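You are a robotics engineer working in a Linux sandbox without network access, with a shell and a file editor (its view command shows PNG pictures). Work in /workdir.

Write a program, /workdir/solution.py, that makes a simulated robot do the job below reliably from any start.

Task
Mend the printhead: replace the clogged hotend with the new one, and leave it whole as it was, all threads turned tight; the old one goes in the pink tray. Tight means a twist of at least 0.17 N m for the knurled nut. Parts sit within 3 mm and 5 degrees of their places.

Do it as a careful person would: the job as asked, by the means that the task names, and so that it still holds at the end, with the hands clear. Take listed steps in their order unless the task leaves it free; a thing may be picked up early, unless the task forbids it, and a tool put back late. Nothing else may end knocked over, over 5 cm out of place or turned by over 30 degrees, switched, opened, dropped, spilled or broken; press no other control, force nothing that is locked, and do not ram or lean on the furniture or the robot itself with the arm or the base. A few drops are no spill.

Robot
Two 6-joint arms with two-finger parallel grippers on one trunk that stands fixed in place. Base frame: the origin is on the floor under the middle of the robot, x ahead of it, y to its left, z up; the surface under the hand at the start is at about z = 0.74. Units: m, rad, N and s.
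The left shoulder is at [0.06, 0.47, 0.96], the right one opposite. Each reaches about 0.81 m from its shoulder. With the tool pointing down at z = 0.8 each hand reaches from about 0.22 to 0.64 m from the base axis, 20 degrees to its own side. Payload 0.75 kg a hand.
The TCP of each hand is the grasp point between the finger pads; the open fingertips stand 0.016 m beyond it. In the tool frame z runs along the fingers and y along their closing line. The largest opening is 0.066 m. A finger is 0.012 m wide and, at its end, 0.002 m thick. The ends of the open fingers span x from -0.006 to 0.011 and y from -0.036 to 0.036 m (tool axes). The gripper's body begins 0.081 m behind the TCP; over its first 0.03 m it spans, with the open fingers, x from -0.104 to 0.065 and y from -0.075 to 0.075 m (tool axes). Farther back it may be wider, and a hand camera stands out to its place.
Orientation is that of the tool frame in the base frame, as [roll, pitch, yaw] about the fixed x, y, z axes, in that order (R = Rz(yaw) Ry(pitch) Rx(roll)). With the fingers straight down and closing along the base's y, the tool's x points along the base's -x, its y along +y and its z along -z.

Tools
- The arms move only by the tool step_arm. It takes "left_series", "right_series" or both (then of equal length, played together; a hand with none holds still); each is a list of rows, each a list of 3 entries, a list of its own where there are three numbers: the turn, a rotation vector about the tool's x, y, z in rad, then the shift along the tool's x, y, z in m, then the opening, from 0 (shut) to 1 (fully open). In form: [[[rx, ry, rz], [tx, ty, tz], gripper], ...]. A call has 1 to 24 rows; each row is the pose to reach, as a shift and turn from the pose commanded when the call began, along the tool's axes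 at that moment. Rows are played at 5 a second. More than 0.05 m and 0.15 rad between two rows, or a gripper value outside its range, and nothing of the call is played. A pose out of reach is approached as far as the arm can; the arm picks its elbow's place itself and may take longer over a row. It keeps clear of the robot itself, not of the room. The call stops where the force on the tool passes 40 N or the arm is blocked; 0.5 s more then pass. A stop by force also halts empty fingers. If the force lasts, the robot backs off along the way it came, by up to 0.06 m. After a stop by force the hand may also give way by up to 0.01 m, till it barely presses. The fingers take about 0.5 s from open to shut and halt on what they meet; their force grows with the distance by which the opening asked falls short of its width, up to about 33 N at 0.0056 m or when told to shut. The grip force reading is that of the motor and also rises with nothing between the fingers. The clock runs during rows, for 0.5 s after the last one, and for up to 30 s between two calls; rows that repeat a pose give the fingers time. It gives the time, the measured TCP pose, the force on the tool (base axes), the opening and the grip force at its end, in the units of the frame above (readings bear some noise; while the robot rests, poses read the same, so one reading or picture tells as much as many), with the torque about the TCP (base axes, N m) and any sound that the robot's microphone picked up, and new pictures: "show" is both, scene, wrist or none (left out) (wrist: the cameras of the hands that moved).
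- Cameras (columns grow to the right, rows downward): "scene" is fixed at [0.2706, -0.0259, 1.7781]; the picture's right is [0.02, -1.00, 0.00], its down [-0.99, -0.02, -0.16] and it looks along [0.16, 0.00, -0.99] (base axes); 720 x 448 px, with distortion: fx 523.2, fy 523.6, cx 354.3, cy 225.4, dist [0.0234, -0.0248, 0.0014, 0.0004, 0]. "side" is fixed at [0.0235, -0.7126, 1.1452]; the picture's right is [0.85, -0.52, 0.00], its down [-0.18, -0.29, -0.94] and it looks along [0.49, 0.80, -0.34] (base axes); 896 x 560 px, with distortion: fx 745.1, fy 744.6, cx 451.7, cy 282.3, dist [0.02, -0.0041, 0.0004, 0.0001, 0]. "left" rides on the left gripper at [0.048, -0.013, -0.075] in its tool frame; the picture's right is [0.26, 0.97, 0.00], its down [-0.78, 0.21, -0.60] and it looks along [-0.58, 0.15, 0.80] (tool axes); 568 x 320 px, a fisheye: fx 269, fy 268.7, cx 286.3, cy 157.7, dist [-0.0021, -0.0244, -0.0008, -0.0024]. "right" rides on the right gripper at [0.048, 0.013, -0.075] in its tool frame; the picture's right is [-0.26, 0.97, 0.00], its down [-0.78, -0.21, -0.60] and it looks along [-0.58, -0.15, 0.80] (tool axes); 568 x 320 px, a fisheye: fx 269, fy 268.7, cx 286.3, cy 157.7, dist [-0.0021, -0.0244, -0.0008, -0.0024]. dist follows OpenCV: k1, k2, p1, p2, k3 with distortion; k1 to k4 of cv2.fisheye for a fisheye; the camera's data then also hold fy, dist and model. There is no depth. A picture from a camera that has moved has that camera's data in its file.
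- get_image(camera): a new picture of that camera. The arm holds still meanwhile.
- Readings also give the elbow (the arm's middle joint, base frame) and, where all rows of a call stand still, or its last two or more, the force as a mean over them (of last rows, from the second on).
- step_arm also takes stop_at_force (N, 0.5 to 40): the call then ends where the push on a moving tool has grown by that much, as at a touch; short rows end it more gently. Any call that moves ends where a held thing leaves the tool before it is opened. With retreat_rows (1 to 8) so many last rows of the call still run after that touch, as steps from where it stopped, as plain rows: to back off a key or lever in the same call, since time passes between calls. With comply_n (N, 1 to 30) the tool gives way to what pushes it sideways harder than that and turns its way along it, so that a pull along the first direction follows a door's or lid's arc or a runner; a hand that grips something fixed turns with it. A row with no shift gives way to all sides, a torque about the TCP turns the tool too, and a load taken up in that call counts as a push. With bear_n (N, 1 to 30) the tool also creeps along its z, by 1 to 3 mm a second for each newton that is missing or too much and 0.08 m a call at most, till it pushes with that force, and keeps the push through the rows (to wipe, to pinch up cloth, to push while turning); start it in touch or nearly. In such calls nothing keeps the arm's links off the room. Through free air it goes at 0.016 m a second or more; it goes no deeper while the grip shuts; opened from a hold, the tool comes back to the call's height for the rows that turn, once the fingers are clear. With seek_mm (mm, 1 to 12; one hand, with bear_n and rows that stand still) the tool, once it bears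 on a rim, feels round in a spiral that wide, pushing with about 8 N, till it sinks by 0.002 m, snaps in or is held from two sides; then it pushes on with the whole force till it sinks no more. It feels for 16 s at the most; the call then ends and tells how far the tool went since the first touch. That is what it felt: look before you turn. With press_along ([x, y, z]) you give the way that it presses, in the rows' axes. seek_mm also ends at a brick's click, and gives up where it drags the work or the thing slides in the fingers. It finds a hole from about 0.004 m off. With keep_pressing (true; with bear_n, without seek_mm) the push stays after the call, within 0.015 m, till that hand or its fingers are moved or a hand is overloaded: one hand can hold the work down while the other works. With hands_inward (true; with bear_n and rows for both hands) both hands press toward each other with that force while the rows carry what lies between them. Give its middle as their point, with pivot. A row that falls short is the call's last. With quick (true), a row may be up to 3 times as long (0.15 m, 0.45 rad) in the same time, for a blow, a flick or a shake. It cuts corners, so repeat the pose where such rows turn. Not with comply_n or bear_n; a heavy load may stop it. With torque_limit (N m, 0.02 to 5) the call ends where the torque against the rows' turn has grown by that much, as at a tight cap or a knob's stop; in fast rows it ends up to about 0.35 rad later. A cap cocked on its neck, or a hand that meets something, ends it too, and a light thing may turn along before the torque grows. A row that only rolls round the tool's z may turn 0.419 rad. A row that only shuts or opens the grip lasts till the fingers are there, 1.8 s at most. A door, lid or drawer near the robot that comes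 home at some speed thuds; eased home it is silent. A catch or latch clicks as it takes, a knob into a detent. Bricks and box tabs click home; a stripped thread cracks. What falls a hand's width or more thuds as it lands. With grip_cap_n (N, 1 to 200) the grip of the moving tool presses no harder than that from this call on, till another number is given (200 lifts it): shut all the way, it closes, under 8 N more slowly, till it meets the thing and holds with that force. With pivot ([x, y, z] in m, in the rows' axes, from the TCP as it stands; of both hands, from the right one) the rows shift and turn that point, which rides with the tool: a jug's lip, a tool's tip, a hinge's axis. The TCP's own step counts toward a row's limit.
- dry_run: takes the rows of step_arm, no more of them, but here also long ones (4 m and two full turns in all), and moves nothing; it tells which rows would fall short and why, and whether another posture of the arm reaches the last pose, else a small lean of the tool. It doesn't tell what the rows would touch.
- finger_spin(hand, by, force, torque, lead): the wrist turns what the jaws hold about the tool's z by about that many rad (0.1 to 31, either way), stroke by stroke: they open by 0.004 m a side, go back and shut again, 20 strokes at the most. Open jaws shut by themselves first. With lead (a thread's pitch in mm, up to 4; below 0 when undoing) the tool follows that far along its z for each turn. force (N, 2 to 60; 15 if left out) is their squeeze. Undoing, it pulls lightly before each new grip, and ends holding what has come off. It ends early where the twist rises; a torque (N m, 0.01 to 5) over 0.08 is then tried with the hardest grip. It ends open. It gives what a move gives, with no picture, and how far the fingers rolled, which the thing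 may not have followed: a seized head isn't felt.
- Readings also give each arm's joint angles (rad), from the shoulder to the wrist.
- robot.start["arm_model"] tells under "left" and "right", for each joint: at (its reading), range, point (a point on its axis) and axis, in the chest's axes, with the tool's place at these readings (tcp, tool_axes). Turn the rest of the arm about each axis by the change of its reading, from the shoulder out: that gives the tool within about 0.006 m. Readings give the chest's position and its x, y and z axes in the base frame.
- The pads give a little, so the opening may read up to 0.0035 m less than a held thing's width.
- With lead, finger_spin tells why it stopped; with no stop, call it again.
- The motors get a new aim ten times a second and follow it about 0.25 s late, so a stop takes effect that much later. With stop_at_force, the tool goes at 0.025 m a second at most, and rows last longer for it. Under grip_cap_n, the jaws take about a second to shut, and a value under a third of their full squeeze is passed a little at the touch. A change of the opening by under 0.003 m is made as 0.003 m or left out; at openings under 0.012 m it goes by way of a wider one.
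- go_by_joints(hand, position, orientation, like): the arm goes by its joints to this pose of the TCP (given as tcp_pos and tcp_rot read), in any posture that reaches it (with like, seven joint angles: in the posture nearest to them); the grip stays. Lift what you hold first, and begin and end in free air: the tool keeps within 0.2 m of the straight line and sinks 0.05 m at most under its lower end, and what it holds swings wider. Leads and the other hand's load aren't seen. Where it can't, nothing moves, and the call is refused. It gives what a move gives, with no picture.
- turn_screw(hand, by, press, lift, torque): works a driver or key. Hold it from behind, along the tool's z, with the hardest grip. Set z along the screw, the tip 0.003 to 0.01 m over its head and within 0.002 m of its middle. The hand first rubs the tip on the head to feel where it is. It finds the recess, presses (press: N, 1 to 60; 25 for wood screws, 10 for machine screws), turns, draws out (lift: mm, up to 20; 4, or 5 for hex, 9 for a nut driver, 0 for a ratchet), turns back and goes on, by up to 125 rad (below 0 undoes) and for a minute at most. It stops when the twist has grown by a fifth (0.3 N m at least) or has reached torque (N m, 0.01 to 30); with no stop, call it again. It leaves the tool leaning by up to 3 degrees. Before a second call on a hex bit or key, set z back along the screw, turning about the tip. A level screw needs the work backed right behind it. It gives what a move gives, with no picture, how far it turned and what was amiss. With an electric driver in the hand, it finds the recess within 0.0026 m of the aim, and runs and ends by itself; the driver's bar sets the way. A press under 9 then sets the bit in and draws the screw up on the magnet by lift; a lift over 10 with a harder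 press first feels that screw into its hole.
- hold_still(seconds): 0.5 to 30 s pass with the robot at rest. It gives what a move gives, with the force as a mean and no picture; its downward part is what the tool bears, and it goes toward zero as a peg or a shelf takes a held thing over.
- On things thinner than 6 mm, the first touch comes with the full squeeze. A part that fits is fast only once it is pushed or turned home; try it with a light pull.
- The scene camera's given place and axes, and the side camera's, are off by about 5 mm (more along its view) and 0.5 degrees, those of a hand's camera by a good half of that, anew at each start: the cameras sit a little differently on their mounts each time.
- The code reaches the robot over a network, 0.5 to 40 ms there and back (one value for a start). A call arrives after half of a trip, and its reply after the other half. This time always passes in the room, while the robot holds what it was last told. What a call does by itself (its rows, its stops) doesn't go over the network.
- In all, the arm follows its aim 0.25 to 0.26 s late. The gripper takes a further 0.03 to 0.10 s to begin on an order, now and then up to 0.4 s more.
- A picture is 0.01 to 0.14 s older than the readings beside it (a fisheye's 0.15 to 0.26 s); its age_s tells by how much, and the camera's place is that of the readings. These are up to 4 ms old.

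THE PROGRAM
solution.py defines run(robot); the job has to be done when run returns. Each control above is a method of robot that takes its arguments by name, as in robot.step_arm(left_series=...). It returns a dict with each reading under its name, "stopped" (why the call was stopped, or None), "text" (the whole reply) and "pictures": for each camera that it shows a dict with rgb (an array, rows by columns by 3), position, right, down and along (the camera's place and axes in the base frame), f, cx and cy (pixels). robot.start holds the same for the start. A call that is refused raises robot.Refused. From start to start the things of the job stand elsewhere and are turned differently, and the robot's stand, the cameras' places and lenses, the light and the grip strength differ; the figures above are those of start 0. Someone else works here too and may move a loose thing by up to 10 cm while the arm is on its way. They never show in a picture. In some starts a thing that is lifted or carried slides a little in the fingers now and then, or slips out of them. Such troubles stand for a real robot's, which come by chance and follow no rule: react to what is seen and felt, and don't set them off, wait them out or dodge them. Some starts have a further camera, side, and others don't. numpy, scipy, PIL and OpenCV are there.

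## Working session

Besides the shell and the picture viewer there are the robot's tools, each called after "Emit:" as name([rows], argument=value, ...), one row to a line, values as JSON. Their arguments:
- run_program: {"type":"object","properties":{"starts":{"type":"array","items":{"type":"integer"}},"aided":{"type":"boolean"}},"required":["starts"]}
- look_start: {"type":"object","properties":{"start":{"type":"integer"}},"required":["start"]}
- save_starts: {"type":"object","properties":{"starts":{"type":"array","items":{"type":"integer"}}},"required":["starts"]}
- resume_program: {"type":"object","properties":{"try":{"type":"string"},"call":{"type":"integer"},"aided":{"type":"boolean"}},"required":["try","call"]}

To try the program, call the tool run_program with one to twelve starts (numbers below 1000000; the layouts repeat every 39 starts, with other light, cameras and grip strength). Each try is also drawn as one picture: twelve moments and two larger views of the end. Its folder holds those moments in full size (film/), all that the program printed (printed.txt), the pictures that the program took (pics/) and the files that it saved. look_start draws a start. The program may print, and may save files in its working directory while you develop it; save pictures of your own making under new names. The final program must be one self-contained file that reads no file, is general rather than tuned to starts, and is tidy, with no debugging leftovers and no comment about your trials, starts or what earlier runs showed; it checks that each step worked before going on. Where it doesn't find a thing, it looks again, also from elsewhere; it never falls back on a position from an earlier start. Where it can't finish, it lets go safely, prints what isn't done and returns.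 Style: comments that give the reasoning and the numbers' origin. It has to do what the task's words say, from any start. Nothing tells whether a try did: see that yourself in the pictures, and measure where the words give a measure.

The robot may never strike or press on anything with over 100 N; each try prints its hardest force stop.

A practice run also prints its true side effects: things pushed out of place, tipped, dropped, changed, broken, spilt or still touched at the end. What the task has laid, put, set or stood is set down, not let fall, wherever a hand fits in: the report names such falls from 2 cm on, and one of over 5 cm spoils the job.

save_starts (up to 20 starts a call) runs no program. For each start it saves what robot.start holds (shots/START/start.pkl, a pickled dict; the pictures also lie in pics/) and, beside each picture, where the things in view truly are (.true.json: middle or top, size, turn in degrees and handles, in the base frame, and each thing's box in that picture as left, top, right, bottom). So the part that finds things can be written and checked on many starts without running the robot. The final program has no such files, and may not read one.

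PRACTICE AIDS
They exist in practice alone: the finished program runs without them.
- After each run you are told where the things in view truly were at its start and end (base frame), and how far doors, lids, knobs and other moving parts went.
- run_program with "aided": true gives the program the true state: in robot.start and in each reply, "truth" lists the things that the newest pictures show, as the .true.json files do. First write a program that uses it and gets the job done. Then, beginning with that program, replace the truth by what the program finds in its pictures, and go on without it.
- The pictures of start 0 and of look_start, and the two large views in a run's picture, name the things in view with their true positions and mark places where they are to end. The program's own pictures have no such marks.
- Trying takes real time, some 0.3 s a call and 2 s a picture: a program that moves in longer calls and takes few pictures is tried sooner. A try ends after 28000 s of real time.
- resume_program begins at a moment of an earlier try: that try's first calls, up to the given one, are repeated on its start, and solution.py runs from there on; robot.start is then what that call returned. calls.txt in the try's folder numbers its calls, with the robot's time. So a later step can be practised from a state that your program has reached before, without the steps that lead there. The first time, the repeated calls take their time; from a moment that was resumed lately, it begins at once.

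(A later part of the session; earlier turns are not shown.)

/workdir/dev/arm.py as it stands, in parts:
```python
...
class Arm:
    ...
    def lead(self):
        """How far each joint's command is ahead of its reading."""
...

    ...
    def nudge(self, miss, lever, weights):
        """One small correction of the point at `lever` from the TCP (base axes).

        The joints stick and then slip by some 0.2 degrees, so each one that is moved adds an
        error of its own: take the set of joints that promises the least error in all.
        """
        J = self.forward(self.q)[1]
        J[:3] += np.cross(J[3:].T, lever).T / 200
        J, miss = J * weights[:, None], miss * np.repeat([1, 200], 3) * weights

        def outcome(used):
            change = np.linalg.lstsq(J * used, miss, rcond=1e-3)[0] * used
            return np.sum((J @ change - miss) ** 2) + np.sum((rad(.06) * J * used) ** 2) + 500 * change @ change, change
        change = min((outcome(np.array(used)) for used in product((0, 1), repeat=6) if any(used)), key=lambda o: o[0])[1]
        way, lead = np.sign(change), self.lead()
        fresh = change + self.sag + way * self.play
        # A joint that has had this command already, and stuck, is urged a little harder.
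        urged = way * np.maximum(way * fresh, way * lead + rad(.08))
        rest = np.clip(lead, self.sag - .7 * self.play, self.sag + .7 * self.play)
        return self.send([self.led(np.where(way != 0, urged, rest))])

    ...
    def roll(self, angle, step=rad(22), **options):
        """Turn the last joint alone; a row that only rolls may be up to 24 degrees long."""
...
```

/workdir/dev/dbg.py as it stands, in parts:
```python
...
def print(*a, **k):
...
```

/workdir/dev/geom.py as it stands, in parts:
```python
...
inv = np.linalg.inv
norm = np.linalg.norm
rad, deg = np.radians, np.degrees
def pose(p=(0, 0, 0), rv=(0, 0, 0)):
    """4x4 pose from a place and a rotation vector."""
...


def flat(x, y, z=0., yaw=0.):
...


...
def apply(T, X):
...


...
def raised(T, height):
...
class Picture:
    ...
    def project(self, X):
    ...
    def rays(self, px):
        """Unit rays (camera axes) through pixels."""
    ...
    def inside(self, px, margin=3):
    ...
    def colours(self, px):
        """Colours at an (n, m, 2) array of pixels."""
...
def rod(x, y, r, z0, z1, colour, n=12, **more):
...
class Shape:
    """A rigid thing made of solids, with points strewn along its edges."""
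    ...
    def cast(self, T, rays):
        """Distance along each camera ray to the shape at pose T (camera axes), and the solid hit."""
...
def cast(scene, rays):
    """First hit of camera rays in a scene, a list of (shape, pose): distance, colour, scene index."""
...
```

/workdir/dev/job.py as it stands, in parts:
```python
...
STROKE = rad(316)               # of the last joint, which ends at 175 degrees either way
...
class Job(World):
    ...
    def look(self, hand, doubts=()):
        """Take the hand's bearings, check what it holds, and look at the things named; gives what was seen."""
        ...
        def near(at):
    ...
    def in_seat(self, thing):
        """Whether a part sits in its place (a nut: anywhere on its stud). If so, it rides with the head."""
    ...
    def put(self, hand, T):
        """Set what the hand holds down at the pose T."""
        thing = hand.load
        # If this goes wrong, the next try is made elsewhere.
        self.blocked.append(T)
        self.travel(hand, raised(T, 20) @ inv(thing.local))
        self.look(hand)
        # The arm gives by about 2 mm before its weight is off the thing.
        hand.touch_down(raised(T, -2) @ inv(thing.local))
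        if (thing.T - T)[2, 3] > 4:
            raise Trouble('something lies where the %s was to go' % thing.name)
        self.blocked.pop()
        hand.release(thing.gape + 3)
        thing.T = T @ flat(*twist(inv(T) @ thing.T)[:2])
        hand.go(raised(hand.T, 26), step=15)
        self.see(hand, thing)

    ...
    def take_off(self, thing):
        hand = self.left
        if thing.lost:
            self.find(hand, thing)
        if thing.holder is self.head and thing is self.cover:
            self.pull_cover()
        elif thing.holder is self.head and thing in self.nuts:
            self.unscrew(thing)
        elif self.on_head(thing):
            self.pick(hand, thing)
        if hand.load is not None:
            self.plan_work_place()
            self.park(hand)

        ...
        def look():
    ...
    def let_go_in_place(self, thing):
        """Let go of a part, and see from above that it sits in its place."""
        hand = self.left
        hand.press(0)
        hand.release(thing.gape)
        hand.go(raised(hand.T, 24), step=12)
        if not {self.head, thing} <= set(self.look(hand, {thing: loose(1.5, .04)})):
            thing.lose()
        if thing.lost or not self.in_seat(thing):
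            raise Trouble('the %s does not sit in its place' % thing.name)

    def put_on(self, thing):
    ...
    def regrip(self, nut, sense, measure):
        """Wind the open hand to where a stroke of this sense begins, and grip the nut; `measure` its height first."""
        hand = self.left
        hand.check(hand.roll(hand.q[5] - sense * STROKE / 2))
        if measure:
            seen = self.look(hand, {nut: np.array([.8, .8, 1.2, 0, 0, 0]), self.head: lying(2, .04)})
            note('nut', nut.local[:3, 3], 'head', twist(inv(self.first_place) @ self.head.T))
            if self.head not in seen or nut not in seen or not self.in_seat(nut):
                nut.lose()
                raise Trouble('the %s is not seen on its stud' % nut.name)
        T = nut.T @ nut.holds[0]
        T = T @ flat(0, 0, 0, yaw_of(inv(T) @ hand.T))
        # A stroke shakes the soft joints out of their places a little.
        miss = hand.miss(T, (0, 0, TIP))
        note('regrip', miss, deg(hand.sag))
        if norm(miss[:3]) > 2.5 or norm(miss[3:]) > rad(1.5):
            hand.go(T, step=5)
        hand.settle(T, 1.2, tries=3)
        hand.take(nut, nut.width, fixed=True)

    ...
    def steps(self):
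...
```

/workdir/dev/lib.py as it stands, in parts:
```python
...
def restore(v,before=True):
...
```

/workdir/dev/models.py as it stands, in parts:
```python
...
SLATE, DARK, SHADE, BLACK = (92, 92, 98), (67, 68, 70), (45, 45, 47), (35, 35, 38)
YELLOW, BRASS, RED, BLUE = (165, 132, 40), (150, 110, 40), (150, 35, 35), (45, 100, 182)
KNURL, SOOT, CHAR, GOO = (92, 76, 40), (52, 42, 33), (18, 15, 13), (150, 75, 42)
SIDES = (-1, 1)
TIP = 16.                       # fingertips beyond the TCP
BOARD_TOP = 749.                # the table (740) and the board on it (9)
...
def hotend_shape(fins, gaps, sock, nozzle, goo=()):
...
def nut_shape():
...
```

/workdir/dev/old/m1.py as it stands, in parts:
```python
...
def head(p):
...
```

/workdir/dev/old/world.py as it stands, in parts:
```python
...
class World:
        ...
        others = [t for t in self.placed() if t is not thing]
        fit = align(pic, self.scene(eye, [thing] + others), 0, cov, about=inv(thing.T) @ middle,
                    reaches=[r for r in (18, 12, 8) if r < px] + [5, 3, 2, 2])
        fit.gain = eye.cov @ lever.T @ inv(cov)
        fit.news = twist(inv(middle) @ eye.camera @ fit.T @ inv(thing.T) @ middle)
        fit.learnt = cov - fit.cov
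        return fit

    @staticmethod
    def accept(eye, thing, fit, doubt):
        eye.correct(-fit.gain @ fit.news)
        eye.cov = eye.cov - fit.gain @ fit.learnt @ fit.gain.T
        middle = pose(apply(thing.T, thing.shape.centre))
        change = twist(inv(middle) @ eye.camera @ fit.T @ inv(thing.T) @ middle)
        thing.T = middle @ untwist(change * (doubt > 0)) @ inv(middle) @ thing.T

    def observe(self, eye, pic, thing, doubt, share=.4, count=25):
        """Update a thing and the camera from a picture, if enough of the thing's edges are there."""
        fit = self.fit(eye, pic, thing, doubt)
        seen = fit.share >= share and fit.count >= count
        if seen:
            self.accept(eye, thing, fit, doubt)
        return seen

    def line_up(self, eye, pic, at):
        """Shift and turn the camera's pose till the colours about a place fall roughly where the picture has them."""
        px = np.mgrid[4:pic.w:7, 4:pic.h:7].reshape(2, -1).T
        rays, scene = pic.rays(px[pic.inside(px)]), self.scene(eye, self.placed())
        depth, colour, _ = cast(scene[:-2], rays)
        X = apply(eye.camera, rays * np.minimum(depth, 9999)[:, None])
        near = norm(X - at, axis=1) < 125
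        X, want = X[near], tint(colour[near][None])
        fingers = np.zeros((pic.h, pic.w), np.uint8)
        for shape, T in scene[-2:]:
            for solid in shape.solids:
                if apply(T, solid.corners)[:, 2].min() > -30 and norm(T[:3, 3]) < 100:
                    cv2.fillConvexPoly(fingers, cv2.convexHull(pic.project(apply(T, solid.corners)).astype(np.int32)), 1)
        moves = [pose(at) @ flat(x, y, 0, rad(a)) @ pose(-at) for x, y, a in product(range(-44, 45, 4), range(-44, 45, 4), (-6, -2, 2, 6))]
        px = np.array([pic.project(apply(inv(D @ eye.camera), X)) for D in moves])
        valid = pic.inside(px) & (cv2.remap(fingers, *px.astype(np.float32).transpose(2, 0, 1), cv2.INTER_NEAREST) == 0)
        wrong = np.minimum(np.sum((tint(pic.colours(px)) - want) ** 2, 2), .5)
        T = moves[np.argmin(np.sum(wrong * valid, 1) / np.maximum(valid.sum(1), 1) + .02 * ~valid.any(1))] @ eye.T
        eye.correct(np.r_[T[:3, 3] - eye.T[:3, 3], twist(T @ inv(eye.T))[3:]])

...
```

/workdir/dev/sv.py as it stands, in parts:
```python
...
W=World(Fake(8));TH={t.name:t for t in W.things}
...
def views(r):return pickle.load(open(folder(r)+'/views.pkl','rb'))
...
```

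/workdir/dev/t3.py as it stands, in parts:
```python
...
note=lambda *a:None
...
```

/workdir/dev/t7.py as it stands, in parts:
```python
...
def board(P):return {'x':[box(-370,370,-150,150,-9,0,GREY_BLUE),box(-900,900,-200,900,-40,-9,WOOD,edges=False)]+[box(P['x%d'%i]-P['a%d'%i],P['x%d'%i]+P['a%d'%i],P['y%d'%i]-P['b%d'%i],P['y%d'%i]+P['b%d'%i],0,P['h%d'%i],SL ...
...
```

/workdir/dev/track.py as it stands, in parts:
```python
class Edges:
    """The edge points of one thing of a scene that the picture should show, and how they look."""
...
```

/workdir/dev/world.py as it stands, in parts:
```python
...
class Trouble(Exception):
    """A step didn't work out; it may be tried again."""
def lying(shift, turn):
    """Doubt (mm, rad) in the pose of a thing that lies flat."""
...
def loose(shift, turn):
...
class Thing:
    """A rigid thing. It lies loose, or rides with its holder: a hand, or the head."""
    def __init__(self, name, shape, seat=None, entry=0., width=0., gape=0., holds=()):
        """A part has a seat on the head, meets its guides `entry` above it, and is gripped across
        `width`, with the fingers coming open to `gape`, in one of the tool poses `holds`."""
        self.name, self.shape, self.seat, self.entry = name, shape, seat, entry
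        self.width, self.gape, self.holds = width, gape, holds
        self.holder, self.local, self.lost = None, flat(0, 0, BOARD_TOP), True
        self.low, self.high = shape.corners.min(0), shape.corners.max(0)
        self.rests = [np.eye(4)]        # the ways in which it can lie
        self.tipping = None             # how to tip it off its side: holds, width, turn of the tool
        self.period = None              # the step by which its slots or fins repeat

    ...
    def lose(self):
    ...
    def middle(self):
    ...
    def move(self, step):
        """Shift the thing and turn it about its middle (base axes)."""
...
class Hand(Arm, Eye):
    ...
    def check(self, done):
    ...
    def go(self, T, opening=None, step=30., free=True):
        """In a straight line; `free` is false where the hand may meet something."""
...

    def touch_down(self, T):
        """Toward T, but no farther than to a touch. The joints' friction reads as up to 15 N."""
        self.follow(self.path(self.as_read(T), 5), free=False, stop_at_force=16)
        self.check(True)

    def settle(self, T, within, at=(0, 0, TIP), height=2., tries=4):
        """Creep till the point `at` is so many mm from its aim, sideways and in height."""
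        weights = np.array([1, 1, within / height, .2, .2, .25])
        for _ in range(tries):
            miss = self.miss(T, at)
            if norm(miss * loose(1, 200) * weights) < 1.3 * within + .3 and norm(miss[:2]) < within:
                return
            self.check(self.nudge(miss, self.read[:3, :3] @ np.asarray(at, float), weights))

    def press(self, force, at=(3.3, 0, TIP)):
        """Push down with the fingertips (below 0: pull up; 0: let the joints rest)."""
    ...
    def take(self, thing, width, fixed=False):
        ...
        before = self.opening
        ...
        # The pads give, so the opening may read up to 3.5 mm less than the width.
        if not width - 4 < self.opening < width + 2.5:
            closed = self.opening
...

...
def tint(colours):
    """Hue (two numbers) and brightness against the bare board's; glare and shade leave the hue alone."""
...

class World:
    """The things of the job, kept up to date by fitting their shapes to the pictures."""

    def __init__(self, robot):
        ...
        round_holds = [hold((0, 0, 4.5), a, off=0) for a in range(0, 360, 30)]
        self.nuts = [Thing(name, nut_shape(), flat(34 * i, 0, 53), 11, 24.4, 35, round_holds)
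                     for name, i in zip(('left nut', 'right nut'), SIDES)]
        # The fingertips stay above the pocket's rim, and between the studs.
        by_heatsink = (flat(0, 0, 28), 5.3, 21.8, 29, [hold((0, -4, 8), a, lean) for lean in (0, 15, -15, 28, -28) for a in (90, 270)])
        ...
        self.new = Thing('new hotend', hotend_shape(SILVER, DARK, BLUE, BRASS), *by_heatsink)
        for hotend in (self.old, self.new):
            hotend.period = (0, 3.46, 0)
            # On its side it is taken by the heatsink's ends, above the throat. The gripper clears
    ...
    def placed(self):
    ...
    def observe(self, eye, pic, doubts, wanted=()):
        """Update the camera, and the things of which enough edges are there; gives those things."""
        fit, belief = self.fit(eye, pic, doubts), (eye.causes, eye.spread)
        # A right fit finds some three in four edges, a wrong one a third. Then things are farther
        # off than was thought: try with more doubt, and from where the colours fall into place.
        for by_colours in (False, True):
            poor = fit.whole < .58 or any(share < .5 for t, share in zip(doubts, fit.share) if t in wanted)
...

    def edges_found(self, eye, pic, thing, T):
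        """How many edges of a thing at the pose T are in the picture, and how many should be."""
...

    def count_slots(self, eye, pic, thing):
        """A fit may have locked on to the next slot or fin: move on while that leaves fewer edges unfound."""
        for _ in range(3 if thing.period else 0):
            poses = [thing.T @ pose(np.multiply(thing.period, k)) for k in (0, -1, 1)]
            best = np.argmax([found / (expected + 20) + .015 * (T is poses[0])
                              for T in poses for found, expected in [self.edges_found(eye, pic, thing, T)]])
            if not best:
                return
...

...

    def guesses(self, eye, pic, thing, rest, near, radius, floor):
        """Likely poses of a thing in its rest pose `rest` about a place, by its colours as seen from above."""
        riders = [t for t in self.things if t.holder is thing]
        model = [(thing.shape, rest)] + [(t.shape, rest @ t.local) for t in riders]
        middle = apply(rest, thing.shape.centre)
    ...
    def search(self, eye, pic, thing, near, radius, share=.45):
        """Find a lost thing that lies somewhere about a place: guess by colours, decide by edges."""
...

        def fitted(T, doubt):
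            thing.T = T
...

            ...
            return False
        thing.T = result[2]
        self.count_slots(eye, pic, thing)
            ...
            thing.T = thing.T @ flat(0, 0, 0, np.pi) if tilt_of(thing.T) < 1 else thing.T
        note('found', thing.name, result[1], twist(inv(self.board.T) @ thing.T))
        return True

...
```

View /workdir/v/a.png

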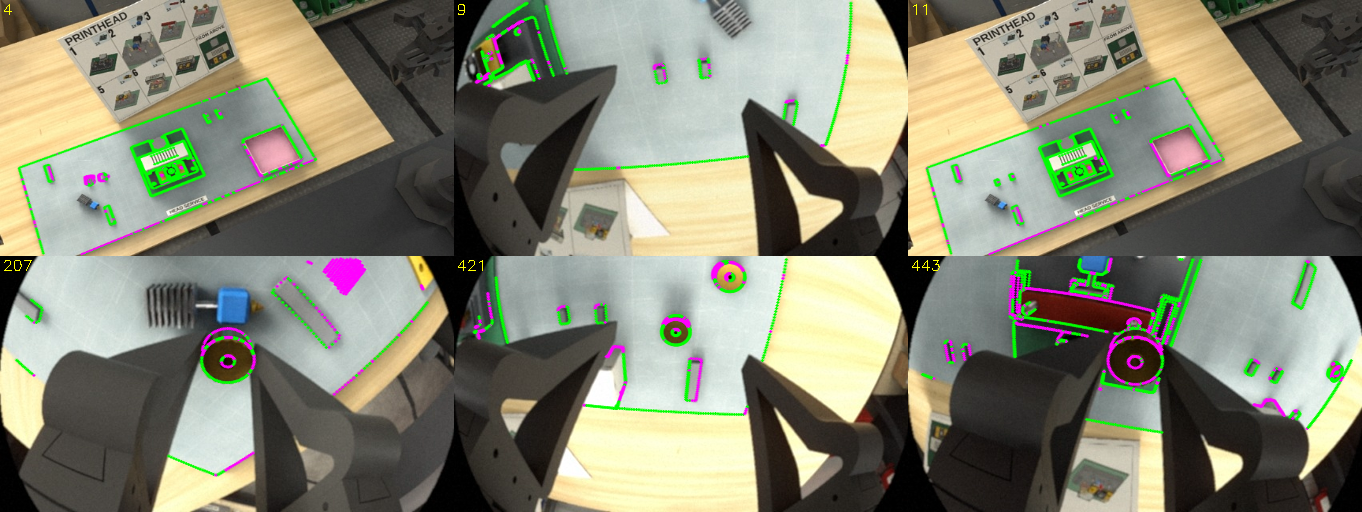

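```bash
cd /workdir/dev; cat track.py; sed -n 1,98p models.py; cat t8.py lib.py
```

```text
class Edges:
    """The edge points of one thing of a scene that the picture should show, and how they look."""

    def __init__(self, pic, scene, index, most=900):
        shape, T = scene[index]
        self.pic, self.shape = pic, shape
        X = apply(T, shape.points)
        front = np.einsum('nfk,nk->nf', shape.faces @ T[:3, :3].T, X) < 0
        px = pic.project(X)
        # Only outlines count: one face seen, the other turned away; or the rim of a thin marking.
        k = np.flatnonzero((front[:, 0] != front[:, 1]) | (front.all(1) & (np.sum(shape.faces[:, 0] * shape.faces[:, 1], 1) < .5)))
        k = k[pic.inside(px[k]) & (X[k, 2] > 5)]
        if len(k) > 3 * most:
            k = k[np.linspace(0, len(k) - 1, 3 * most).astype(int)]
        k = k[cast(scene, unit(X[k]))[0] > norm(X[k], axis=1) - .8]
        along = unit(pic.project(X[k] + .2 * shape.tangents[k] @ T[:3, :3].T) - px[k])
        across = np.c_[-along[:, 1], along[:, 0]]
        _, a, ia = cast(scene, pic.rays(px[k] - 1.5 * across))
        _, b, ib = cast(scene, pic.rays(px[k] + 1.5 * across))
        own = shape.colours[shape.owner[k]]
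        ok = (norm(np.nan_to_num(b - a), axis=1) > 28) & ((ia == index) & (a == own).all(1) | (ib == index) & (b == own).all(1))
        self.k, self.across, self.before, self.after = k[ok], across[ok], a[ok], b[ok]
        self.X = shape.points[self.k]

    def search(self, T, reach):
        """Look across each edge for its step in colour; gives the pixels found and their weights."""
        px = self.pic.project(apply(T, self.X))
        if not len(px):
            return px, np.zeros(0)
        steps = np.arange(-reach - 2.5, reach + 2.6, .5)
        along = np.c_[self.across[:, 1], -self.across[:, 0]]
        line = px[:, None] + steps[None, :, None] * self.across[:, None]
        seen = np.sqrt(sum(self.pic.colours(line + s * along[:, None]) for s in (-1, 0, 1)) / 3 + 10)
        want = np.sqrt(self.after + 10) - np.sqrt(self.before + 10)
        step = seen[:, 4:] - seen[:, :-4]
        score = np.einsum('nsc,nc->ns', step, unit(want))
        # Both sides have to be of about the right hue, however bright the light on them is.
        hue = unit(seen)
        wrong = (norm(hue[:, :-8] - unit(np.sqrt(self.before + 10))[:, None], axis=2)
                 + norm(hue[:, 8:] - unit(np.sqrt(self.after + 10))[:, None], axis=2))
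        mid = score[:, 2:-2]
        peak = (mid >= score[:, 1:-3]) & (mid > score[:, 3:-1])
        offset = steps[4:-4]
        merit = np.minimum(mid, .5 * norm(want, axis=1)[:, None]) * peak * np.exp(-(wrong / .17) ** 2 / 2)
        best = (merit * np.exp(-(offset / (.8 * reach + 1)) ** 2 / 2)).argmax(1)
        rows = np.arange(len(best))
        a, b, c = (score[rows, best + i] for i in (1, 2, 3))
        shift = offset[best] + .5 * np.clip((a - c) / (2 * np.minimum(a + c - 2 * b, -1e-6)), -.5, .5)
        weight = np.clip((merit[rows, best] - .2) / .6, 0, 1)
        # Among fins or slots, the next one looks the same: such an edge says little till the reach is short.
        rival = (merit * (np.abs(offset - shift[:, None]) > 2)).max(1) > .7 * merit[rows, best]
        return px + shift[:, None] * self.across, weight * np.where(rival, .25, 1)


class Fit:
    """Moves the things of a scene until the edges of the tracked ones lie on the picture's.

    A motion is (the indices that it moves, its frame in the camera's axes, its covariance); they are
    applied in their order. Holds each motion's size (`steps`), the covariance left of the last one, and
    for each tracked thing how many of its edge points were found, and which share of them that is.
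    """

    def __init__(self, pic, scene, tracked, motions):
        """`tracked` maps scene indices to the pixels by which each may be off at first."""
        cov = block_diag(*[m[2] for m in motions])
        x, now, drift = np.zeros(len(cov)), scene, np.inf
        for longest in [r for r in (18, 12, 8) if r < max(tracked.values())] + [5, 3, 2, 2]:
            if drift > 1.5:
                edges, drawn = [Edges(pic, now, i) for i in tracked], now
                sizes = [len(e.X) for e in edges]
                owner = np.repeat(list(tracked), sizes)
                across = np.vstack([e.across for e in edges])

            def points(placed):
                return np.vstack([apply(placed[i][1], e.X) for i, e in zip(tracked, edges)])
            reach = np.minimum(longest, np.maximum(np.round(list(tracked.values())), 5))
            found, weight = map(np.concatenate, zip(*[e.search(now[i][1], r) for i, e, r in zip(tracked, edges, reach)]))
            for scale in np.maximum(np.outer((.6, .35, .2), np.repeat(reach, sizes)), .6):
                X = points(now)
                px = pic.project(X)
                slope = np.stack([np.sum((pic.project(X + .05 * e) - px) * across, 1) for e in np.eye(3)], 1) / .05
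                J = np.hstack([np.hstack([slope @ F[:3, :3], np.cross(X - F[:3, 3], slope) @ F[:3, :3]])
                               * np.isin(owner, members)[:, None] for members, F, _ in motions])
                miss = np.sum((found - px) * across, 1)
                # Neighbouring points share their errors, so each counts as if it were off by 1.5 px.
                w = weight / (1 + (miss / scale) ** 2) ** 2 / np.maximum(1.5, scale) ** 2
                blend = inv(np.eye(len(x)) + cov @ J.T @ (J * w[:, None]))
                x = x + blend @ (cov @ J.T @ (w * miss) - x)
                now = list(scene)
                for (members, F, _), step in zip(motions, x.reshape(-1, 6)):
                    for i in members:
                        now[i] = (now[i][0], F @ untwist(step) @ inv(F) @ now[i][1])
            drift = np.percentile(np.r_[0, norm(pic.project(points(now)) - pic.project(points(drawn)), axis=1)], 90)
        good = (weight > .2) & (np.abs(miss) < 1.2)
        self.steps, self.cov = x.reshape(-1, 6), (blend @ cov)[-6:, -6:]
        self.count = np.array([np.sum(good & (owner == i)) for i in tracked])
        self.share = self.count / np.maximum(sizes, 1)
        self.whole = good.sum() / (len(good) + 20)
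        self.merit = self.share @ np.minimum(self.count, 200)


# ---------------------------------------------------------------- the things of the job
# Sizes (mm) and colours are those of the parts, measured in the hand camera's pictures. A thing's
# origin is the middle of its underside. The head's x runs along its bar toward the tray, its y
# from the duct to the motor.

GREY_BLUE, WOOD, GREEN, PINK = (138, 150, 155), (195, 170, 120), (54, 95, 70), (196, 142, 166)
WHITE, SILVER, STEEL, ZINC = (195, 197, 188), (160, 161, 163), (150, 150, 155), (132, 133, 137)
SLATE, DARK, SHADE, BLACK = (92, 92, 98), (67, 68, 70), (45, 45, 47), (35, 35, 38)
YELLOW, BRASS, RED, BLUE = (165, 132, 40), (150, 110, 40), (150, 35, 35), (45, 100, 182)
KNURL, SOOT, CHAR, GOO = (92, 76, 40), (52, 42, 33), (18, 15, 13), (150, 75, 42)
SIDES = (-1, 1)
TIP = 16.                       # fingertips beyond the TCP
BOARD_TOP = 749.                # the table (740) and the board on it (9)
AHEAD = np.array([450, 100, BOARD_TOP])     # the middle of the table before the robot
PITCH = 1.                      # of the studs' thread
THREAD = 6.2                    # a nut rests this high above its seat when it is off the thread
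RIBS = [(-170, 30, 4, 8, 6), (-210, 30, 4, 8, 6), (-190, -80, 6, 26, 5), (-300, 100, 5.5, 25, 6),
        (152, 90, 4, 14.5, 5), (188, 90, 4, 14.5, 5)]      # on the board: x, y, half sizes, height


def octagon(x0, x1, y0, y1, c):
    return np.array([(x0 + c, y0), (x1 - c, y0), (x1, y0 + c), (x1, y1 - c),
                     (x1 - c, y1), (x0 + c, y1), (x0, y1 - c), (x0, y0 + c)], float)


def bevelled(x0, x1, y0, y1, z0, z1, c, colour, below=False):
    wide, small = octagon(x0, x1, y0, y1, c), octagon(x0 + c, x1 - c, y0 + c, y1 - c, c / 10)
    solids = [Solid(wide, z0 + c * below, z1 - c, colour), Solid(wide, z1 - c, z1, colour, top=small)]
    return solids + [Solid(small, z0, z0 + c, colour, top=wide)] * below


def rim(x, a, b, wall, z0, z1, side=SHADE, top=SLATE):
    walls = [(x - a, x + a, -b, wall - b), (x - a, x + a, b - wall, b),
             (x - a, x - a + wall, wall - b, b - wall), (x + a - wall, x + a, wall - b, b - wall)]
    return [box(*w, z0, z1 - .1, side) for w in walls] + [box(*w, z1 - .1, z1, top) for w in walls]


def pin(x, y, r, z0, z1, point):
    return [rod(x, y, r, z0, z1 - 2, STEEL), Solid(ring(x, y, r), z1 - 2, z1, STEEL, top=ring(x, y, point))]


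def board_shape():
    solids = [box(-370, 370, -150, 150, -9, 0, GREY_BLUE), box(-900, 900, -200, 900, -40, -9, WOOD, edges=False)]
    return Shape(solids + [box(x - a, x + a, y - b, y + b, 0, h, SLATE) for x, y, a, b, h in RIBS], 3)


def tray_shape():
    return Shape([box(-56, 56, -54, 54, 0, 4, PINK)] + rim(0, 60, 58, 4, 0, 20, PINK, PINK), 3)


def head_shape():
    solids = bevelled(-75, 75, -75, 85, 0, 8.2, 1.8, GREEN) + bevelled(-63.9, 63.9, -57.7, 28.1, 8.2, 28, 3, DARK)
    solids += [box(-21.2, 21.2, 33.8, 76.1, 8.2, 29, BLACK)] + bevelled(-21.2, 21.2, 33.8, 76.1, 29, 33, 2.8, ZINC)
    solids += rim(0, 14.5, 16.5, 2, 28, 33.3)
    for i in SIDES:
        solids += [rod(15.45 * i, 54.95 + 15.45 * j, 2, 33, 33.2, BLACK, 8) for j in SIDES]
        solids += [rod(54.3 * i, -50.1, 3.05, 28, 28.5, STEEL)] + rim(56 * i, 5.9, 18.4, 2.2, 28, 35.7)
        solids += [rod(34 * i, 0, 4.9, 28, 44, BRASS)] + pin(34 * i, 0, 3.1, 44, 64, 2)
        solids += [rod(27 * i, -43, 4, 28, 44, DARK)] + pin(27 * i, -43, 2.2, 44, 56.3, 1.6)
    return Shape(solids, 2)


def hotend_shape(fins, gaps, sock, nozzle, goo=()):
    lengthwise = pose((0, 0, 8), (np.pi / 2, 0, 0))
    solids = [box(-10.9, 10.9, y - .9, y + .9, 0, 16, fins) for y in np.linspace(-12.1, 12.1, 8)]
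    solids += [box(-10.3, 10.3, -12, 12, .3, 15.7, gaps, edges=False), rod(0, 0, 1.85, 13, 24.6, STEEL, place=lengthwise),
               rod(0, 0, 3.3, 41.3, 45.3, nozzle, place=lengthwise),
               Solid(ring(0, 0, 2.7), 45.3, 49, nozzle, top=ring(0, 0, .5), place=lengthwise)]
    return Shape(solids + bevelled(-9.3, 9.3, -41.3, -24.6, 1.6, 14.4, 2.6, sock, True) + list(goo), 1.)


def bar_shape():
    return Shape([box(-44, 44, -9, 9, 0, 9, RED)] + [rod(34 * i, 0, 3.9, 9, 9.05, BLACK) for i in SIDES], 1.)


def nut_shape():
    return Shape([rod(0, 0, 8, 0, 5, KNURL, edges=False), rod(0, 0, 12.1, 5, 14.9, KNURL, 24),
                  rod(0, 0, 12.1, 14.9, 15, BRASS, 24), rod(0, 0, 3, 15, 15.05, BLACK)], .8)


def duct_shape():
    solids = [box(-35.3, 35.3, -17.2, 17.2, 0, 4.8, YELLOW), box(-14.8, 14.8, -14.8, 14.8, 4.8, 16, SHADE),
              rod(0, 0, 5.3, 16, 16.1, STEEL, 16)]
    for i in SIDES:
        solids += [rod(27 * i, 0, 3.6, 4.8, 4.85, DARK)] + [rod(11.46 * i, 11.46 * j, 2.1, 16, 16.2, STEEL, 8) for j in SIDES]
    return Shape(solids, 1.)


def cover_shape():
    solids = bevelled(-61.2, 61.2, -21.2, 21.2, 26.5, 47, .8, WHITE)
    solids += [box(7.5 * i - 1.06, 7.5 * i + 1.06, -12.9, 12.9, 47, 47.05, BLACK) for i in range(-4, 5)]
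    for i in SIDES:
        solids += [box(*sorted((51.7 * i, 61.2 * i)), -20.6, 20.6, 6.5, 26.5, WHITE),
                   box(*sorted((53.5 * i, 58.5 * i)), -15, 15, 0, 6.5, WHITE)]
    return Shape(solids)

# search() on recorded views: t8.py "[runs]" parity [names]
import sys;args=sys.argv[1:]
exec(open('/workdir/dev/lib.py').read())
k=np.array([1,1,1,57.3,57.3,57.3]);np.set_printoptions(precision=0)
rng=np.random.default_rng(1);cases=[]
for r in eval(args[0]):
    last={}
    for v in views(r):
        if v['eye']=='scene':continue
        for n,T in v['things'].items():
            if n in ('board','printhead','tray') or v['holders'][n] or (r==26 and n=='new hotend') or (len(args)>2 and args[2] not in n):continue
            if n in last and v['n']-last[n]<25:continue
            eye,pic=restore(v,False);th=TH[n]
            C=apply(inv(eye.camera),apply(th.T,th.shape.corners))
            vis=pic.inside(pic.project(C)).mean()*np.mean(cast(W.scene(eye,[t for t in W.placed() if t is not th]),unit(C))[0]>norm(C,axis=1)-2)
            if vis>.8 and norm(C.mean(0))<260 and th.T[2,3]<765:cases.append((r,v,n,vis));last[n]=v['n']
bad=0
for r,v,n,vis in cases[int(args[1])::2]:
    eye,pic=restore(v,False);th=TH[n];T0=th.T;near=th.middle()[:3,3]+np.r_[rng.uniform(-40,40,2),0];t=time.time()
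    ok=W.search(eye,pic,th,near,150);e=twist(inv(T0)@th.T)*k
    if n!='new hotend' and n!='clogged hotend':e[5]=(e[5]+90)%180-90
    if 'nut' in n:e[3:]=[deg(tilt_of(th.T)),0,0]
    good=ok and norm(e[:3])<5 and norm(e[3:])<6;bad+=not good
    if not good:print(r,v['n'],n,'%.2f'%vis,ok,e,'%.1fs'%(time.time()-t))
print('bad',bad,'of',len(cases[int(args[1])::2]))
import sys;sys.argv[0]='x'
exec(open('/workdir/dev/sv.py').read())
def restore(v,before=True):
    eye={'left':W.left,'right':W.right,'scene':W.overhead}[v['eye']]
    for t in W.things:t.holder=None;t.lost=True
    src=v['before' if before else 'things']
    for n,T in src.items():TH[n].local=T;TH[n].lost=False
    for h,(o,T) in zip((W.left,W.right),v['hands']):h.opening=o;h.read=T.copy();h.causes=h.causes*0
    eye.mount=v['mount'];eye.read=v['cam0' if before else 'camera']@inv(eye.mount);eye.causes=eye.causes*0
    for n,h in v['holders'].items():
        if h and TH[n].local is not None:TH[n].hand_to({'left':W.left,'right':W.right,'printhead':W.head}[h])
    pic=load(v)[0];return eye,pic
def zoom(run,n,name,size=300,draw_=True):
    v=min(views(run),key=lambda v:abs(v['n']-n));pic,scene,names=load(v);i=names.index(name)
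    px=pic.project(apply(scene[i][1],scene[i][0].corners));c=(px.min(0)+px.max(0))/2;r=min(int(np.ptp(px,axis=0).max()/2*1.15),159)
    x,y=int(np.clip(c[0]-r,0,568-2*r)),int(np.clip(c[1]-r,0,320-2*r))
    return cv2.resize(draw(pic,scene,size/2/r,[i] if draw_ else [],(x,y,x+2*r,y+2*r)),(size,size))
```

```bash
cd /workdir; cat dev/sv.py; python3 dev/sv.py 32,311 "[6,13,15,20,32,79]" .8 3 nodraw
```

```text
# show views of a run: sv.py RUN "[calls]" scale cols [nodraw]
import sys,pickle,json,glob,time
note=lambda *a:None
for f in ('geom','track','models','arm','world'):exec(open('/workdir/dev/%s.py'%f).read())
exec('def loadlog'+open('/workdir/dev/util.py').read().split('def loadlog')[1].split('from scipy.optimize')[0])
np.set_printoptions(precision=2,suppress=True,linewidth=200)
class Fake:
    def __init__(s,n):s.start=pickle.load(open('/workdir/shots/%d/start.pkl'%n,'rb'))
W=World(Fake(8));TH={t.name:t for t in W.things}
def folder(r):return '/workdir/runs/%03d_start%d'%r if isinstance(r,tuple) else glob.glob('/workdir/runs/%03d_*'%r)[0]
def views(r):return pickle.load(open(folder(r)+'/views.pkl','rb'))
def load(v):
    d=dict(v['pic']);d['rgb']=cv2.imdecode(d['rgb'],1);pic=Picture(d);pic.smooth*=v['gain'].astype(np.float32)
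    C=inv(v['camera']);names=list(v['things']);return pic,[(TH[n].shape,C@v['things'][n]) for n in names]+[(finger_shape(round(o,1)),C@T) for o,T in v['hands']],names
if __name__=='__main__' and sys.argv[0].endswith('sv.py'):
    V=views(eval(sys.argv[1]));sel=eval(sys.argv[2]);s=float(sys.argv[3]);ims=[]
    for n in sel:
        v=min(V,key=lambda v:abs(v['n']-n));pic,scene,names=load(v)
        im=draw(pic,scene,s,[] if len(sys.argv)>5 else range(len(names)));im=cv2.resize(im,(int(568*s),int(320*s)));cv2.putText(im,'%d'%v['n'],(2,14),0,.5,(0,255,255),1);ims.append(im)
    sheet(ims,int(sys.argv[4]))
```

View /workdir/v/a.png

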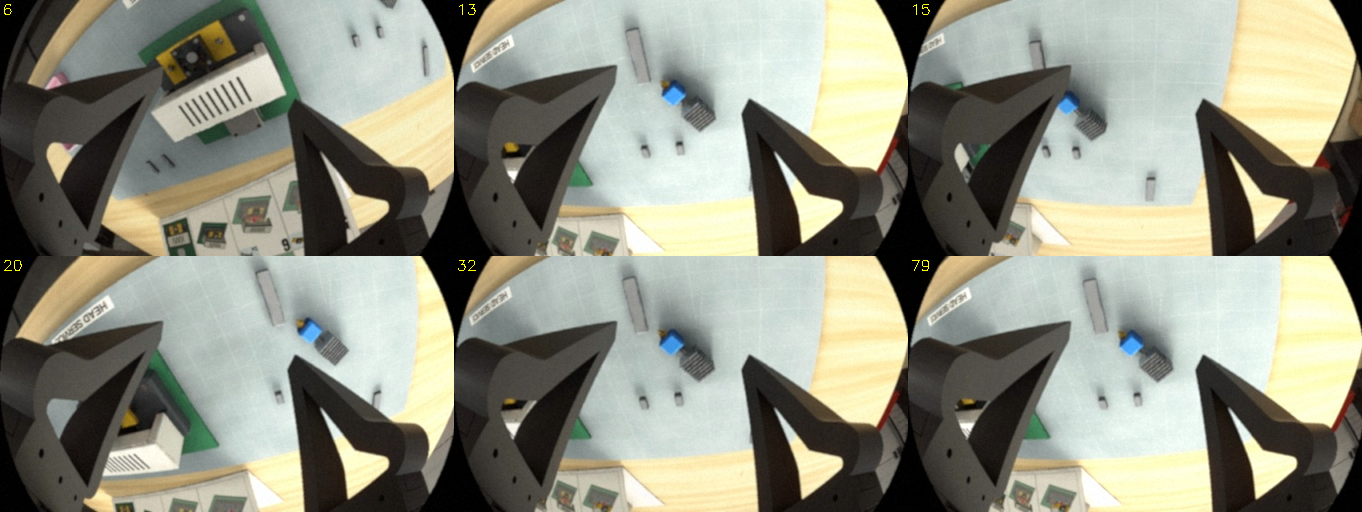

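```bash
cd /workdir; cat > dev/ed.py <<'E'
def sub(f,a,b,n=1):
    f='/workdir/dev/'+f;s=open(f).read(); assert s.count(a)>=1,(f,a); assert n==0 or s.count(a)==n,(f,a,s.count(a)); open(f,'w').write(s.replace(a,b))
def between(f,a,b,new):
    f='/workdir/dev/'+f;s=open(f).read();assert s.count(a)==1,(a,s.count(a));i=s.index(a);j=s.index(b,i+1);open(f,'w').write(s[:i]+new+s[j:])
E
python3 - <<'E'
exec(open('/workdir/dev/ed.py').read())
sub('models.py',"KNURL, SOOT, CHAR, GOO = (92, 76, 40), (52, 42, 33), (18, 15, 13), (150, 75, 42)","KNURL, BRONZE, SOOT, CHAR, GOO = (92, 76, 40), (48, 38, 18), (52, 42, 33), (18, 15, 13), (150, 75, 42)")
between('models.py',"def nut_shape():","def duct_shape",'''def nut_shape(top, side):
    return Shape([rod(0, 0, 8, 0, 5, side, edges=False), rod(0, 0, 12.1, 5, 14.9, side, 24),
                  rod(0, 0, 12.1, 14.9, 15, top, 24), rod(0, 0, 3, 15, 15.05, BLACK)], .8)


''')
sub('track.py',"self.steps, self.cov = x.reshape(-1, 6), (blend @ cov)[-6:, -6:]","self.scene, self.steps, self.cov = now, x.reshape(-1, 6), (blend @ cov)[-6:, -6:]")
sub('world.py',"""        self.rests = [np.eye(4)]        # the ways in which it can lie
""","""        self.looks = [shape]            # bare metal is light or dark, as what it mirrors
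        self.rests = [np.eye(4)]        # the ways in which it can lie
""")
sub('world.py',"""Thing(name, nut_shape(), flat(34 * i, 0, 53), 11, 24.4, 35, round_holds)
                     for name, i in zip(('left nut', 'right nut'), SIDES)]
""","""Thing(name, nut_shape(BRASS, KNURL), flat(34 * i, 0, 53), 11, 24.4, 35, round_holds)
                     for name, i in zip(('left nut', 'right nut'), SIDES)]
        for nut in self.nuts:
            nut.looks.append(nut_shape(BRONZE, BRONZE))
""")
sub('world.py',"""        for hotend in (self.old, self.new):
""","""        self.new.looks.append(hotend_shape(SLATE, BLACK, BLUE, BRASS))
        for hotend in (self.old, self.new):
""")
sub('world.py',"""        fit, belief = self.fit(eye, pic, doubts), (eye.causes, eye.spread)
""","""        fit, belief = self.fit(eye, pic, doubts), (eye.causes, eye.spread)
        if any([self.change_look(pic, fit.scene, thing) for thing in wanted if len(thing.looks) > 1]):
            fit = self.fit(eye, pic, doubts)
""")
between('world.py',"    def edges_found(","    def count_slots",'''    @staticmethod
    def edges_found(pic, scene, index, shape, T):
        """The share of its edges that the picture has of a shape at T, put in for one thing of a scene."""
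        weight = Edges(pic, scene[:index] + [(shape, T)] + scene[index + 1:], index).search(T, 2)[1]
        return np.sum(weight > .2) / (len(weight) + 20)

    def change_look(self, pic, scene, thing):
        """Give a thing the look that suits the picture best; tells whether that is another one."""
        index, before = self.placed().index(thing), thing.shape
        thing.shape = max(thing.looks, key=lambda look: self.edges_found(pic, scene, index, look, scene[index][1]) + .1 * (look is before))
        return thing.shape is not before

    def hue_agrees(self, eye, pic, thing):
        """Whether the picture shows at least a quarter of the thing's hue where that is strong."""
        things = self.placed()
        px = pic.project(apply(inv(eye.camera) @ thing.T, thing.shape.corners))
        px = np.mgrid[0:1:16j, 0:1:16j].reshape(2, -1).T * np.ptp(px, axis=0) + px.min(0)
        px = px[pic.inside(px)]
        if not len(px):
            return False
        _, colour, index = cast(self.scene(eye, things), pic.rays(px))
        want, seen = tint(np.nan_to_num(colour)[None])[0, :, :2], tint(pic.colours(px[None]))[0, :, :2]
        strong = (index == things.index(thing)) & (norm(want, axis=1) > .65)
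        if strong.sum() < 6:
            return thing is self.cover
        return np.median(np.sum(seen * want, 1)[strong] / np.sum(want ** 2, 1)[strong]) > .25

''')
sub('world.py',"""            poses = [thing.T @ pose(np.multiply(thing.period, k)) for k in (0, -1, 1)]
            best = np.argmax([found / (expected + 20) + .015 * (T is poses[0])
                              for T in poses for found, expected in [self.edges_found(eye, pic, thing, T)]])
""","""            poses = [thing.T @ pose(np.multiply(thing.period, k)) for k in (0, -1, 1)]
            scene, index = self.scene(eye, self.placed()), self.placed().index(thing)
            best = np.argmax([self.edges_found(pic, scene, index, thing.shape, inv(eye.camera) @ T) + .015 * (T is poses[0]) for T in poses])
""")
between('world.py',"        def fitted(T, doubt):","        thing.T = result[2]",'''        def fitted(look, T, doubt):
            thing.shape, thing.T = look, T
            fit = self.fit(eye, pic, {thing: doubt}, False)
            thing.move(fit.steps[0])
            valid = (fit.count[0] >= 25 and all(norm((t.middle() - thing.middle())[:3, 3]) > 8 for t in others)
                     and self.hue_agrees(eye, pic, thing))
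            return Match(fit.count[0] * fit.share[0] ** 2 * valid, fit.share[0], look, thing.T)

        def best(matches):
            return max(matches, key=lambda match: match.merit, default=Match(0, 0, thing.shape, before))
        starts, floors = [], [0]
        if close and norm(near[:2] - self.head.T[:2, 3]) < 110:
            # It may have fallen back onto its guides, or onto the head's block or the parts on it.
            starts = [(look, self.head.T @ raised(thing.seat, z)) for look in thing.looks for z in np.linspace(0, thing.entry, 3)]
            floors = [0, 8, 28, 48]
        for thing.shape, rest, floor in product(thing.looks, thing.rests, floors):
            starts += [(thing.shape, T) for T in self.guesses(eye, pic, thing, rest, near, radius, floor)]
        matches = sorted((fitted(*start, lying(4 if close else 10, .12)) for start in starts), key=lambda match: -match.merit)
        result = best(matches)
        if close and matches:
            # It may lean on something. For a part that was set down level, that has to fit clearly better.
            free = np.array([4, 4, 4, .15, .15, .12])
            leaning = best(fitted(match.look, match.T, free) for match in matches[:4])
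            about = pose(apply(leaning.T, thing.shape.centre))
            leans = [about @ pose((0, 0, 3), .3 * np.array([np.cos(a), np.sin(a), 0])) @ inv(about) for a in rad(np.arange(0, 360, 60))]
            leaning = best([leaning] + [fitted(leaning.look, D @ leaning.T, free) for D in leans])
            sunk = BOARD_TOP - apply(leaning.T, thing.shape.corners)[:, 2].min()
            if sunk > 1:
                sight = (leaning.T - eye.camera)[:3, 3]
                leaning = fitted(leaning.look, pose(sight / sight[2] * sunk) @ leaning.T, free * (.3, .3, 0, .2, .2, .2))
            if leaning.merit > (.9 if thing is self.new else 1.2) * result.merit:
                result = leaning
        if not result.merit or result.share < share:
            thing.T, thing.lost = before, True
            return False
''')
sub('world.py',"        thing.T = result[2]","        thing.shape, thing.T = result.look, result.T")
sub('world.py',"note('found', thing.name, result[1],","note('found', thing.name, result.share, thing.looks.index(thing.shape),")
sub('world.py',"""class World:
""","""Match = namedtuple('Match', 'merit share look T')


class World:
""")
E
head -22 dev/geom.py; cat dev/t3.py | head -40
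```

```text
from contextlib import suppress
from functools import lru_cache, partial
from itertools import product

import cv2
import numpy as np
from scipy.linalg import block_diag
from scipy.spatial.transform import Rotation as Rot

inv = np.linalg.inv
norm = np.linalg.norm
rad, deg = np.radians, np.degrees


def pose(p=(0, 0, 0), rv=(0, 0, 0)):
    """4x4 pose from a place and a rotation vector."""
    T = np.eye(4)
    T[:3, :3] = Rot.from_rotvec(rv).as_matrix()
    T[:3, 3] = p
    return T


import sys;exec(open('/workdir/dev/st.py').read())
import json
note=lambda *a:None
print0=print
def truth(s):return json.load(open('/workdir/shots/%d/pics/000_scene.true.json'%s))['things']
def truehead(s):
    for t in truth(s):
        if t['name']=='print head kit board':return flat(t['centre'][0]*1e3,t['centre'][1]*1e3,749,rad(t['yaw']))
class Fake:
    def __init__(s,n):s.start=pickle.load(open('/workdir/shots/%d/start.pkl'%n,'rb'));s.n=0;s.truth=None;s.pic=s.start['pictures']
    def get_image(s,camera):return s.start
def e(T,H):return twist(inv(H)@T)[[0,1,5]]*[1,1,57.3]
World.fit=_fit
if __name__=='__main__' and sys.argv[0].endswith('t3.py'):
  np.set_printoptions(precision=0)
  for s in eval(sys.argv[1]):
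    ROB=Fake(s);JOB=W=Job(ROB);H=truehead(s);t1=time.time();W.rest=lambda h:None
    try:W.survey()
    except Exception as x:print(s,'fail',repr(x)[:80]);continue
    print(s,e(W.head.T,H),e(W.board.T,W.head.T),end=' ')
    for th,nm,off in ((W.new,'new hotend',18),(W.tray,'scrap tray',0)):
        t=[t for t in truth(s) if t['name']==nm]
        if not t:print('| n/a',end=' ');continue
        T=W.board.T@inv(H)@flat(*(np.array(t[0]['centre'])*1e3),rad(t[0]['yaw']))@flat(0,off)
        print('|',nm[:3],'--' if th.lost else e(th.T,T),end=' ')
    print('%.1f'%(time.time()-t1))
```

```bash
cd /workdir; python3 - <<'E'
exec(open('/workdir/dev/ed.py').read())
sub('geom.py',"from contextlib import suppress\n","from collections import namedtuple\nfrom contextlib import suppress\n")
sub('world.py',"(norm(want, axis=1) > .65)","(norm(want, axis=1) > .5)")
sub('world.py',"            return thing is self.cover\n","            return thing is self.cover      # which is white\n")
sub('world.py',"""        for thing.shape, rest, floor in product(thing.looks, thing.rests, floors):
            starts += [(thing.shape, T) for T in self.guesses(eye, pic, thing, rest, near, radius, floor)]
""","""        for look, rest, floor in product(thing.looks, thing.rests, floors):
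            starts += [(look, T) for T in self.guesses(eye, pic, thing, look, rest, near, radius, floor)]
""")
sub('world.py',"def guesses(self, eye, pic, thing, rest, near, radius, floor):","def guesses(self, eye, pic, thing, look, rest, near, radius, floor):")
sub('world.py',"model = [(thing.shape, rest)] +","model = [(look, rest)] +")
# other fixes
sub('world.py',"if not width - 4 < self.opening < width + 2.5:","if not width - 4 < self.opening < width + 4.5:")
between('world.py',"    def touch_down(","    def settle(","")
sub('job.py',"""        hand.touch_down(raised(T, -2) @ inv(thing.local))
        if (thing.T - T)[2, 3] > 4:
""","""        hand.go(raised(T, -2) @ inv(thing.local), step=4, free=False)
        if (thing.T - T)[2, 3] > 1.5:
            hand.go(raised(T, -6) @ inv(thing.local), step=3, free=False)
        if (thing.T - T)[2, 3] > 4:
""")
sub('arm.py',"""        # A joint that has had this command already, and stuck, is urged a little harder.
        urged = way * np.maximum(way * fresh, way * lead + rad(.08))
""","""        # A joint that has had this command already, and stuck, is urged by as much again.
        urged = way * np.maximum(way * fresh, way * lead + np.maximum(.8 * np.abs(change), rad(.08)))
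""")
sub('job.py',"""        if not {self.head, thing} <= set(self.look(hand, {thing: loose(1.5, .04)})):
            thing.lose()
        if thing.lost or not self.in_seat(thing):
            raise Trouble('the %s does not sit in its place' % thing.name)
""","""        seen = self.look(hand, {thing: loose(1.5, .04)})
        if self.head not in seen or thing not in seen or not self.in_seat(thing):
            thing.lose()
            if not (self.head in seen and self.search(hand, self.pic, thing, self.head.T[:3, 3], 100) and self.in_seat(thing)):
                raise Trouble('the %s does not sit in its place' % thing.name)
""")
sub('job.py',"""        hand = self.left
        hand.check(hand.roll(hand.q[5] - sense * STROKE / 2))
""","""        hand = self.left
        # A roll shakes the other joints toward their commands, so these must not lead.
        hand.press(0)
        hand.check(hand.roll(hand.q[5] - sense * STROKE / 2))
""")
sub('job.py',"""        # A stroke shakes the soft joints out of their places a little.
        miss = hand.miss(T, (0, 0, TIP))
        note('regrip', miss, deg(hand.sag))
        if norm(miss[:3]) > 2.5""","""        miss = hand.miss(T, (0, 0, TIP))
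        note('regrip', miss)
        if norm(miss[:2]) > 7:
            raise Trouble('the fingers have strayed from the %s' % nut.name)
        if norm(miss[:3]) > 2.5""")
E
dev/build ""; cat > /tmp/t.py <<'E'
import sys;args=sys.argv[1:]
exec(open('/workdir/dev/lib.py').read())
k=np.array([1,1,1,57.3,57.3,57.3]);np.set_printoptions(precision=0)
note=lambda *a:print('  ',*[x*k if isinstance(x,np.ndarray) else x for x in a])
V=views((32,311))
for n in [4,11,13,15,17,20,28,32,38,79,207][int(args[1])::2]:
    v=min(V,key=lambda v:abs(v['n']-n));eye,pic=restore(v,False);W.new.lose();t=time.time()
    sc=v['eye']=='scene'
    print(n,W.search(eye,pic,W.new,apply(W.board.T,(-200,-20,0)),380 if sc else 150,.25 if sc else .45),'%.1f'%(time.time()-t))
E
cp /tmp/t.py dev/t9.py; dev/par t9.py x
```

```text
   slot new hotend 1
   found new hotend 0.6510745891276865 1 [-235.  -14.    0.   -0.   -0.   34.]
4 True 12.0
   found new hotend 0.7227979274611399 1 [-236.  -15.    0.    0.   -1.   37.]
13 True 15.5
17 False 17.3
   found new hotend 0.841886269070735 1 [-235.  -16.    0.    0.    0.   37.]
28 True 15.4
   found new hotend 0.7154362416107383 1 [-236.  -16.    0.    0.    1.   37.]
38 True 15.2
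   found new hotend 0.7456140350877193 1 [-235.  -15.    0.    0.    0.   36.]
207 True 13.8
   found new hotend 0.6456494325346784 1 [-235.  -14.    0.    0.    0.   34.]
11 True 11.7
   found new hotend 0.68 1 [-238.  -19.    2.   -3.    8.   39.]
15 True 14.5
   found new hotend 0.7726063829787234 1 [-236.  -15.    1.    2.   -1.   37.]
20 True 15.5
   found new hotend 0.7331571994715984 1 [-235.  -15.    0.    0.    1.   37.]
32 True 15.3
   found new hotend 0.7266839378238342 1 [-236.  -16.    0.    0.   -0.   37.]
79 True 14.9
```

```bash
cd /workdir; sed -i 's/v\[.n.\]-last\[n\]<25/v["n"]-last[n]<130/' dev/t8.py; timeout 570 dev/par t8.py "[(32,58),(32,76),(32,207),(32,42)]"
```

```text
(32, 58) 9 new hotend 1.00 True [ -9.   0.  18.   0. 122.   0.] 15.1s
(32, 58) 263 clamp bar 0.96 True [ 1. -1.  3. -9. -3.  0.] 5.5s
(32, 58) 319 new hotend 0.85 True [-2. -1.  1. -1.  6.  2.] 13.4s
(32, 76) 276 left nut 1.00 True [-1.  1.  5. 27.  0.  0.] 0.9s
(32, 207) 296 left nut 1.00 True [-0.  1.  4. 35.  0.  0.] 0.7s
(32, 42) 227 new hotend 1.00 False [-0.  0.  0.  0.  0. -0.] 18.1s
bad 6 of 27
(32, 58) 151 new hotend 1.00 True [ 36. -30.  12.  80.  91. -73.] 16.8s
(32, 207) 142 new hotend 1.00 True [-2. -0.  2.  3. 14. -1.] 14.2s
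bad 2 of 27
```

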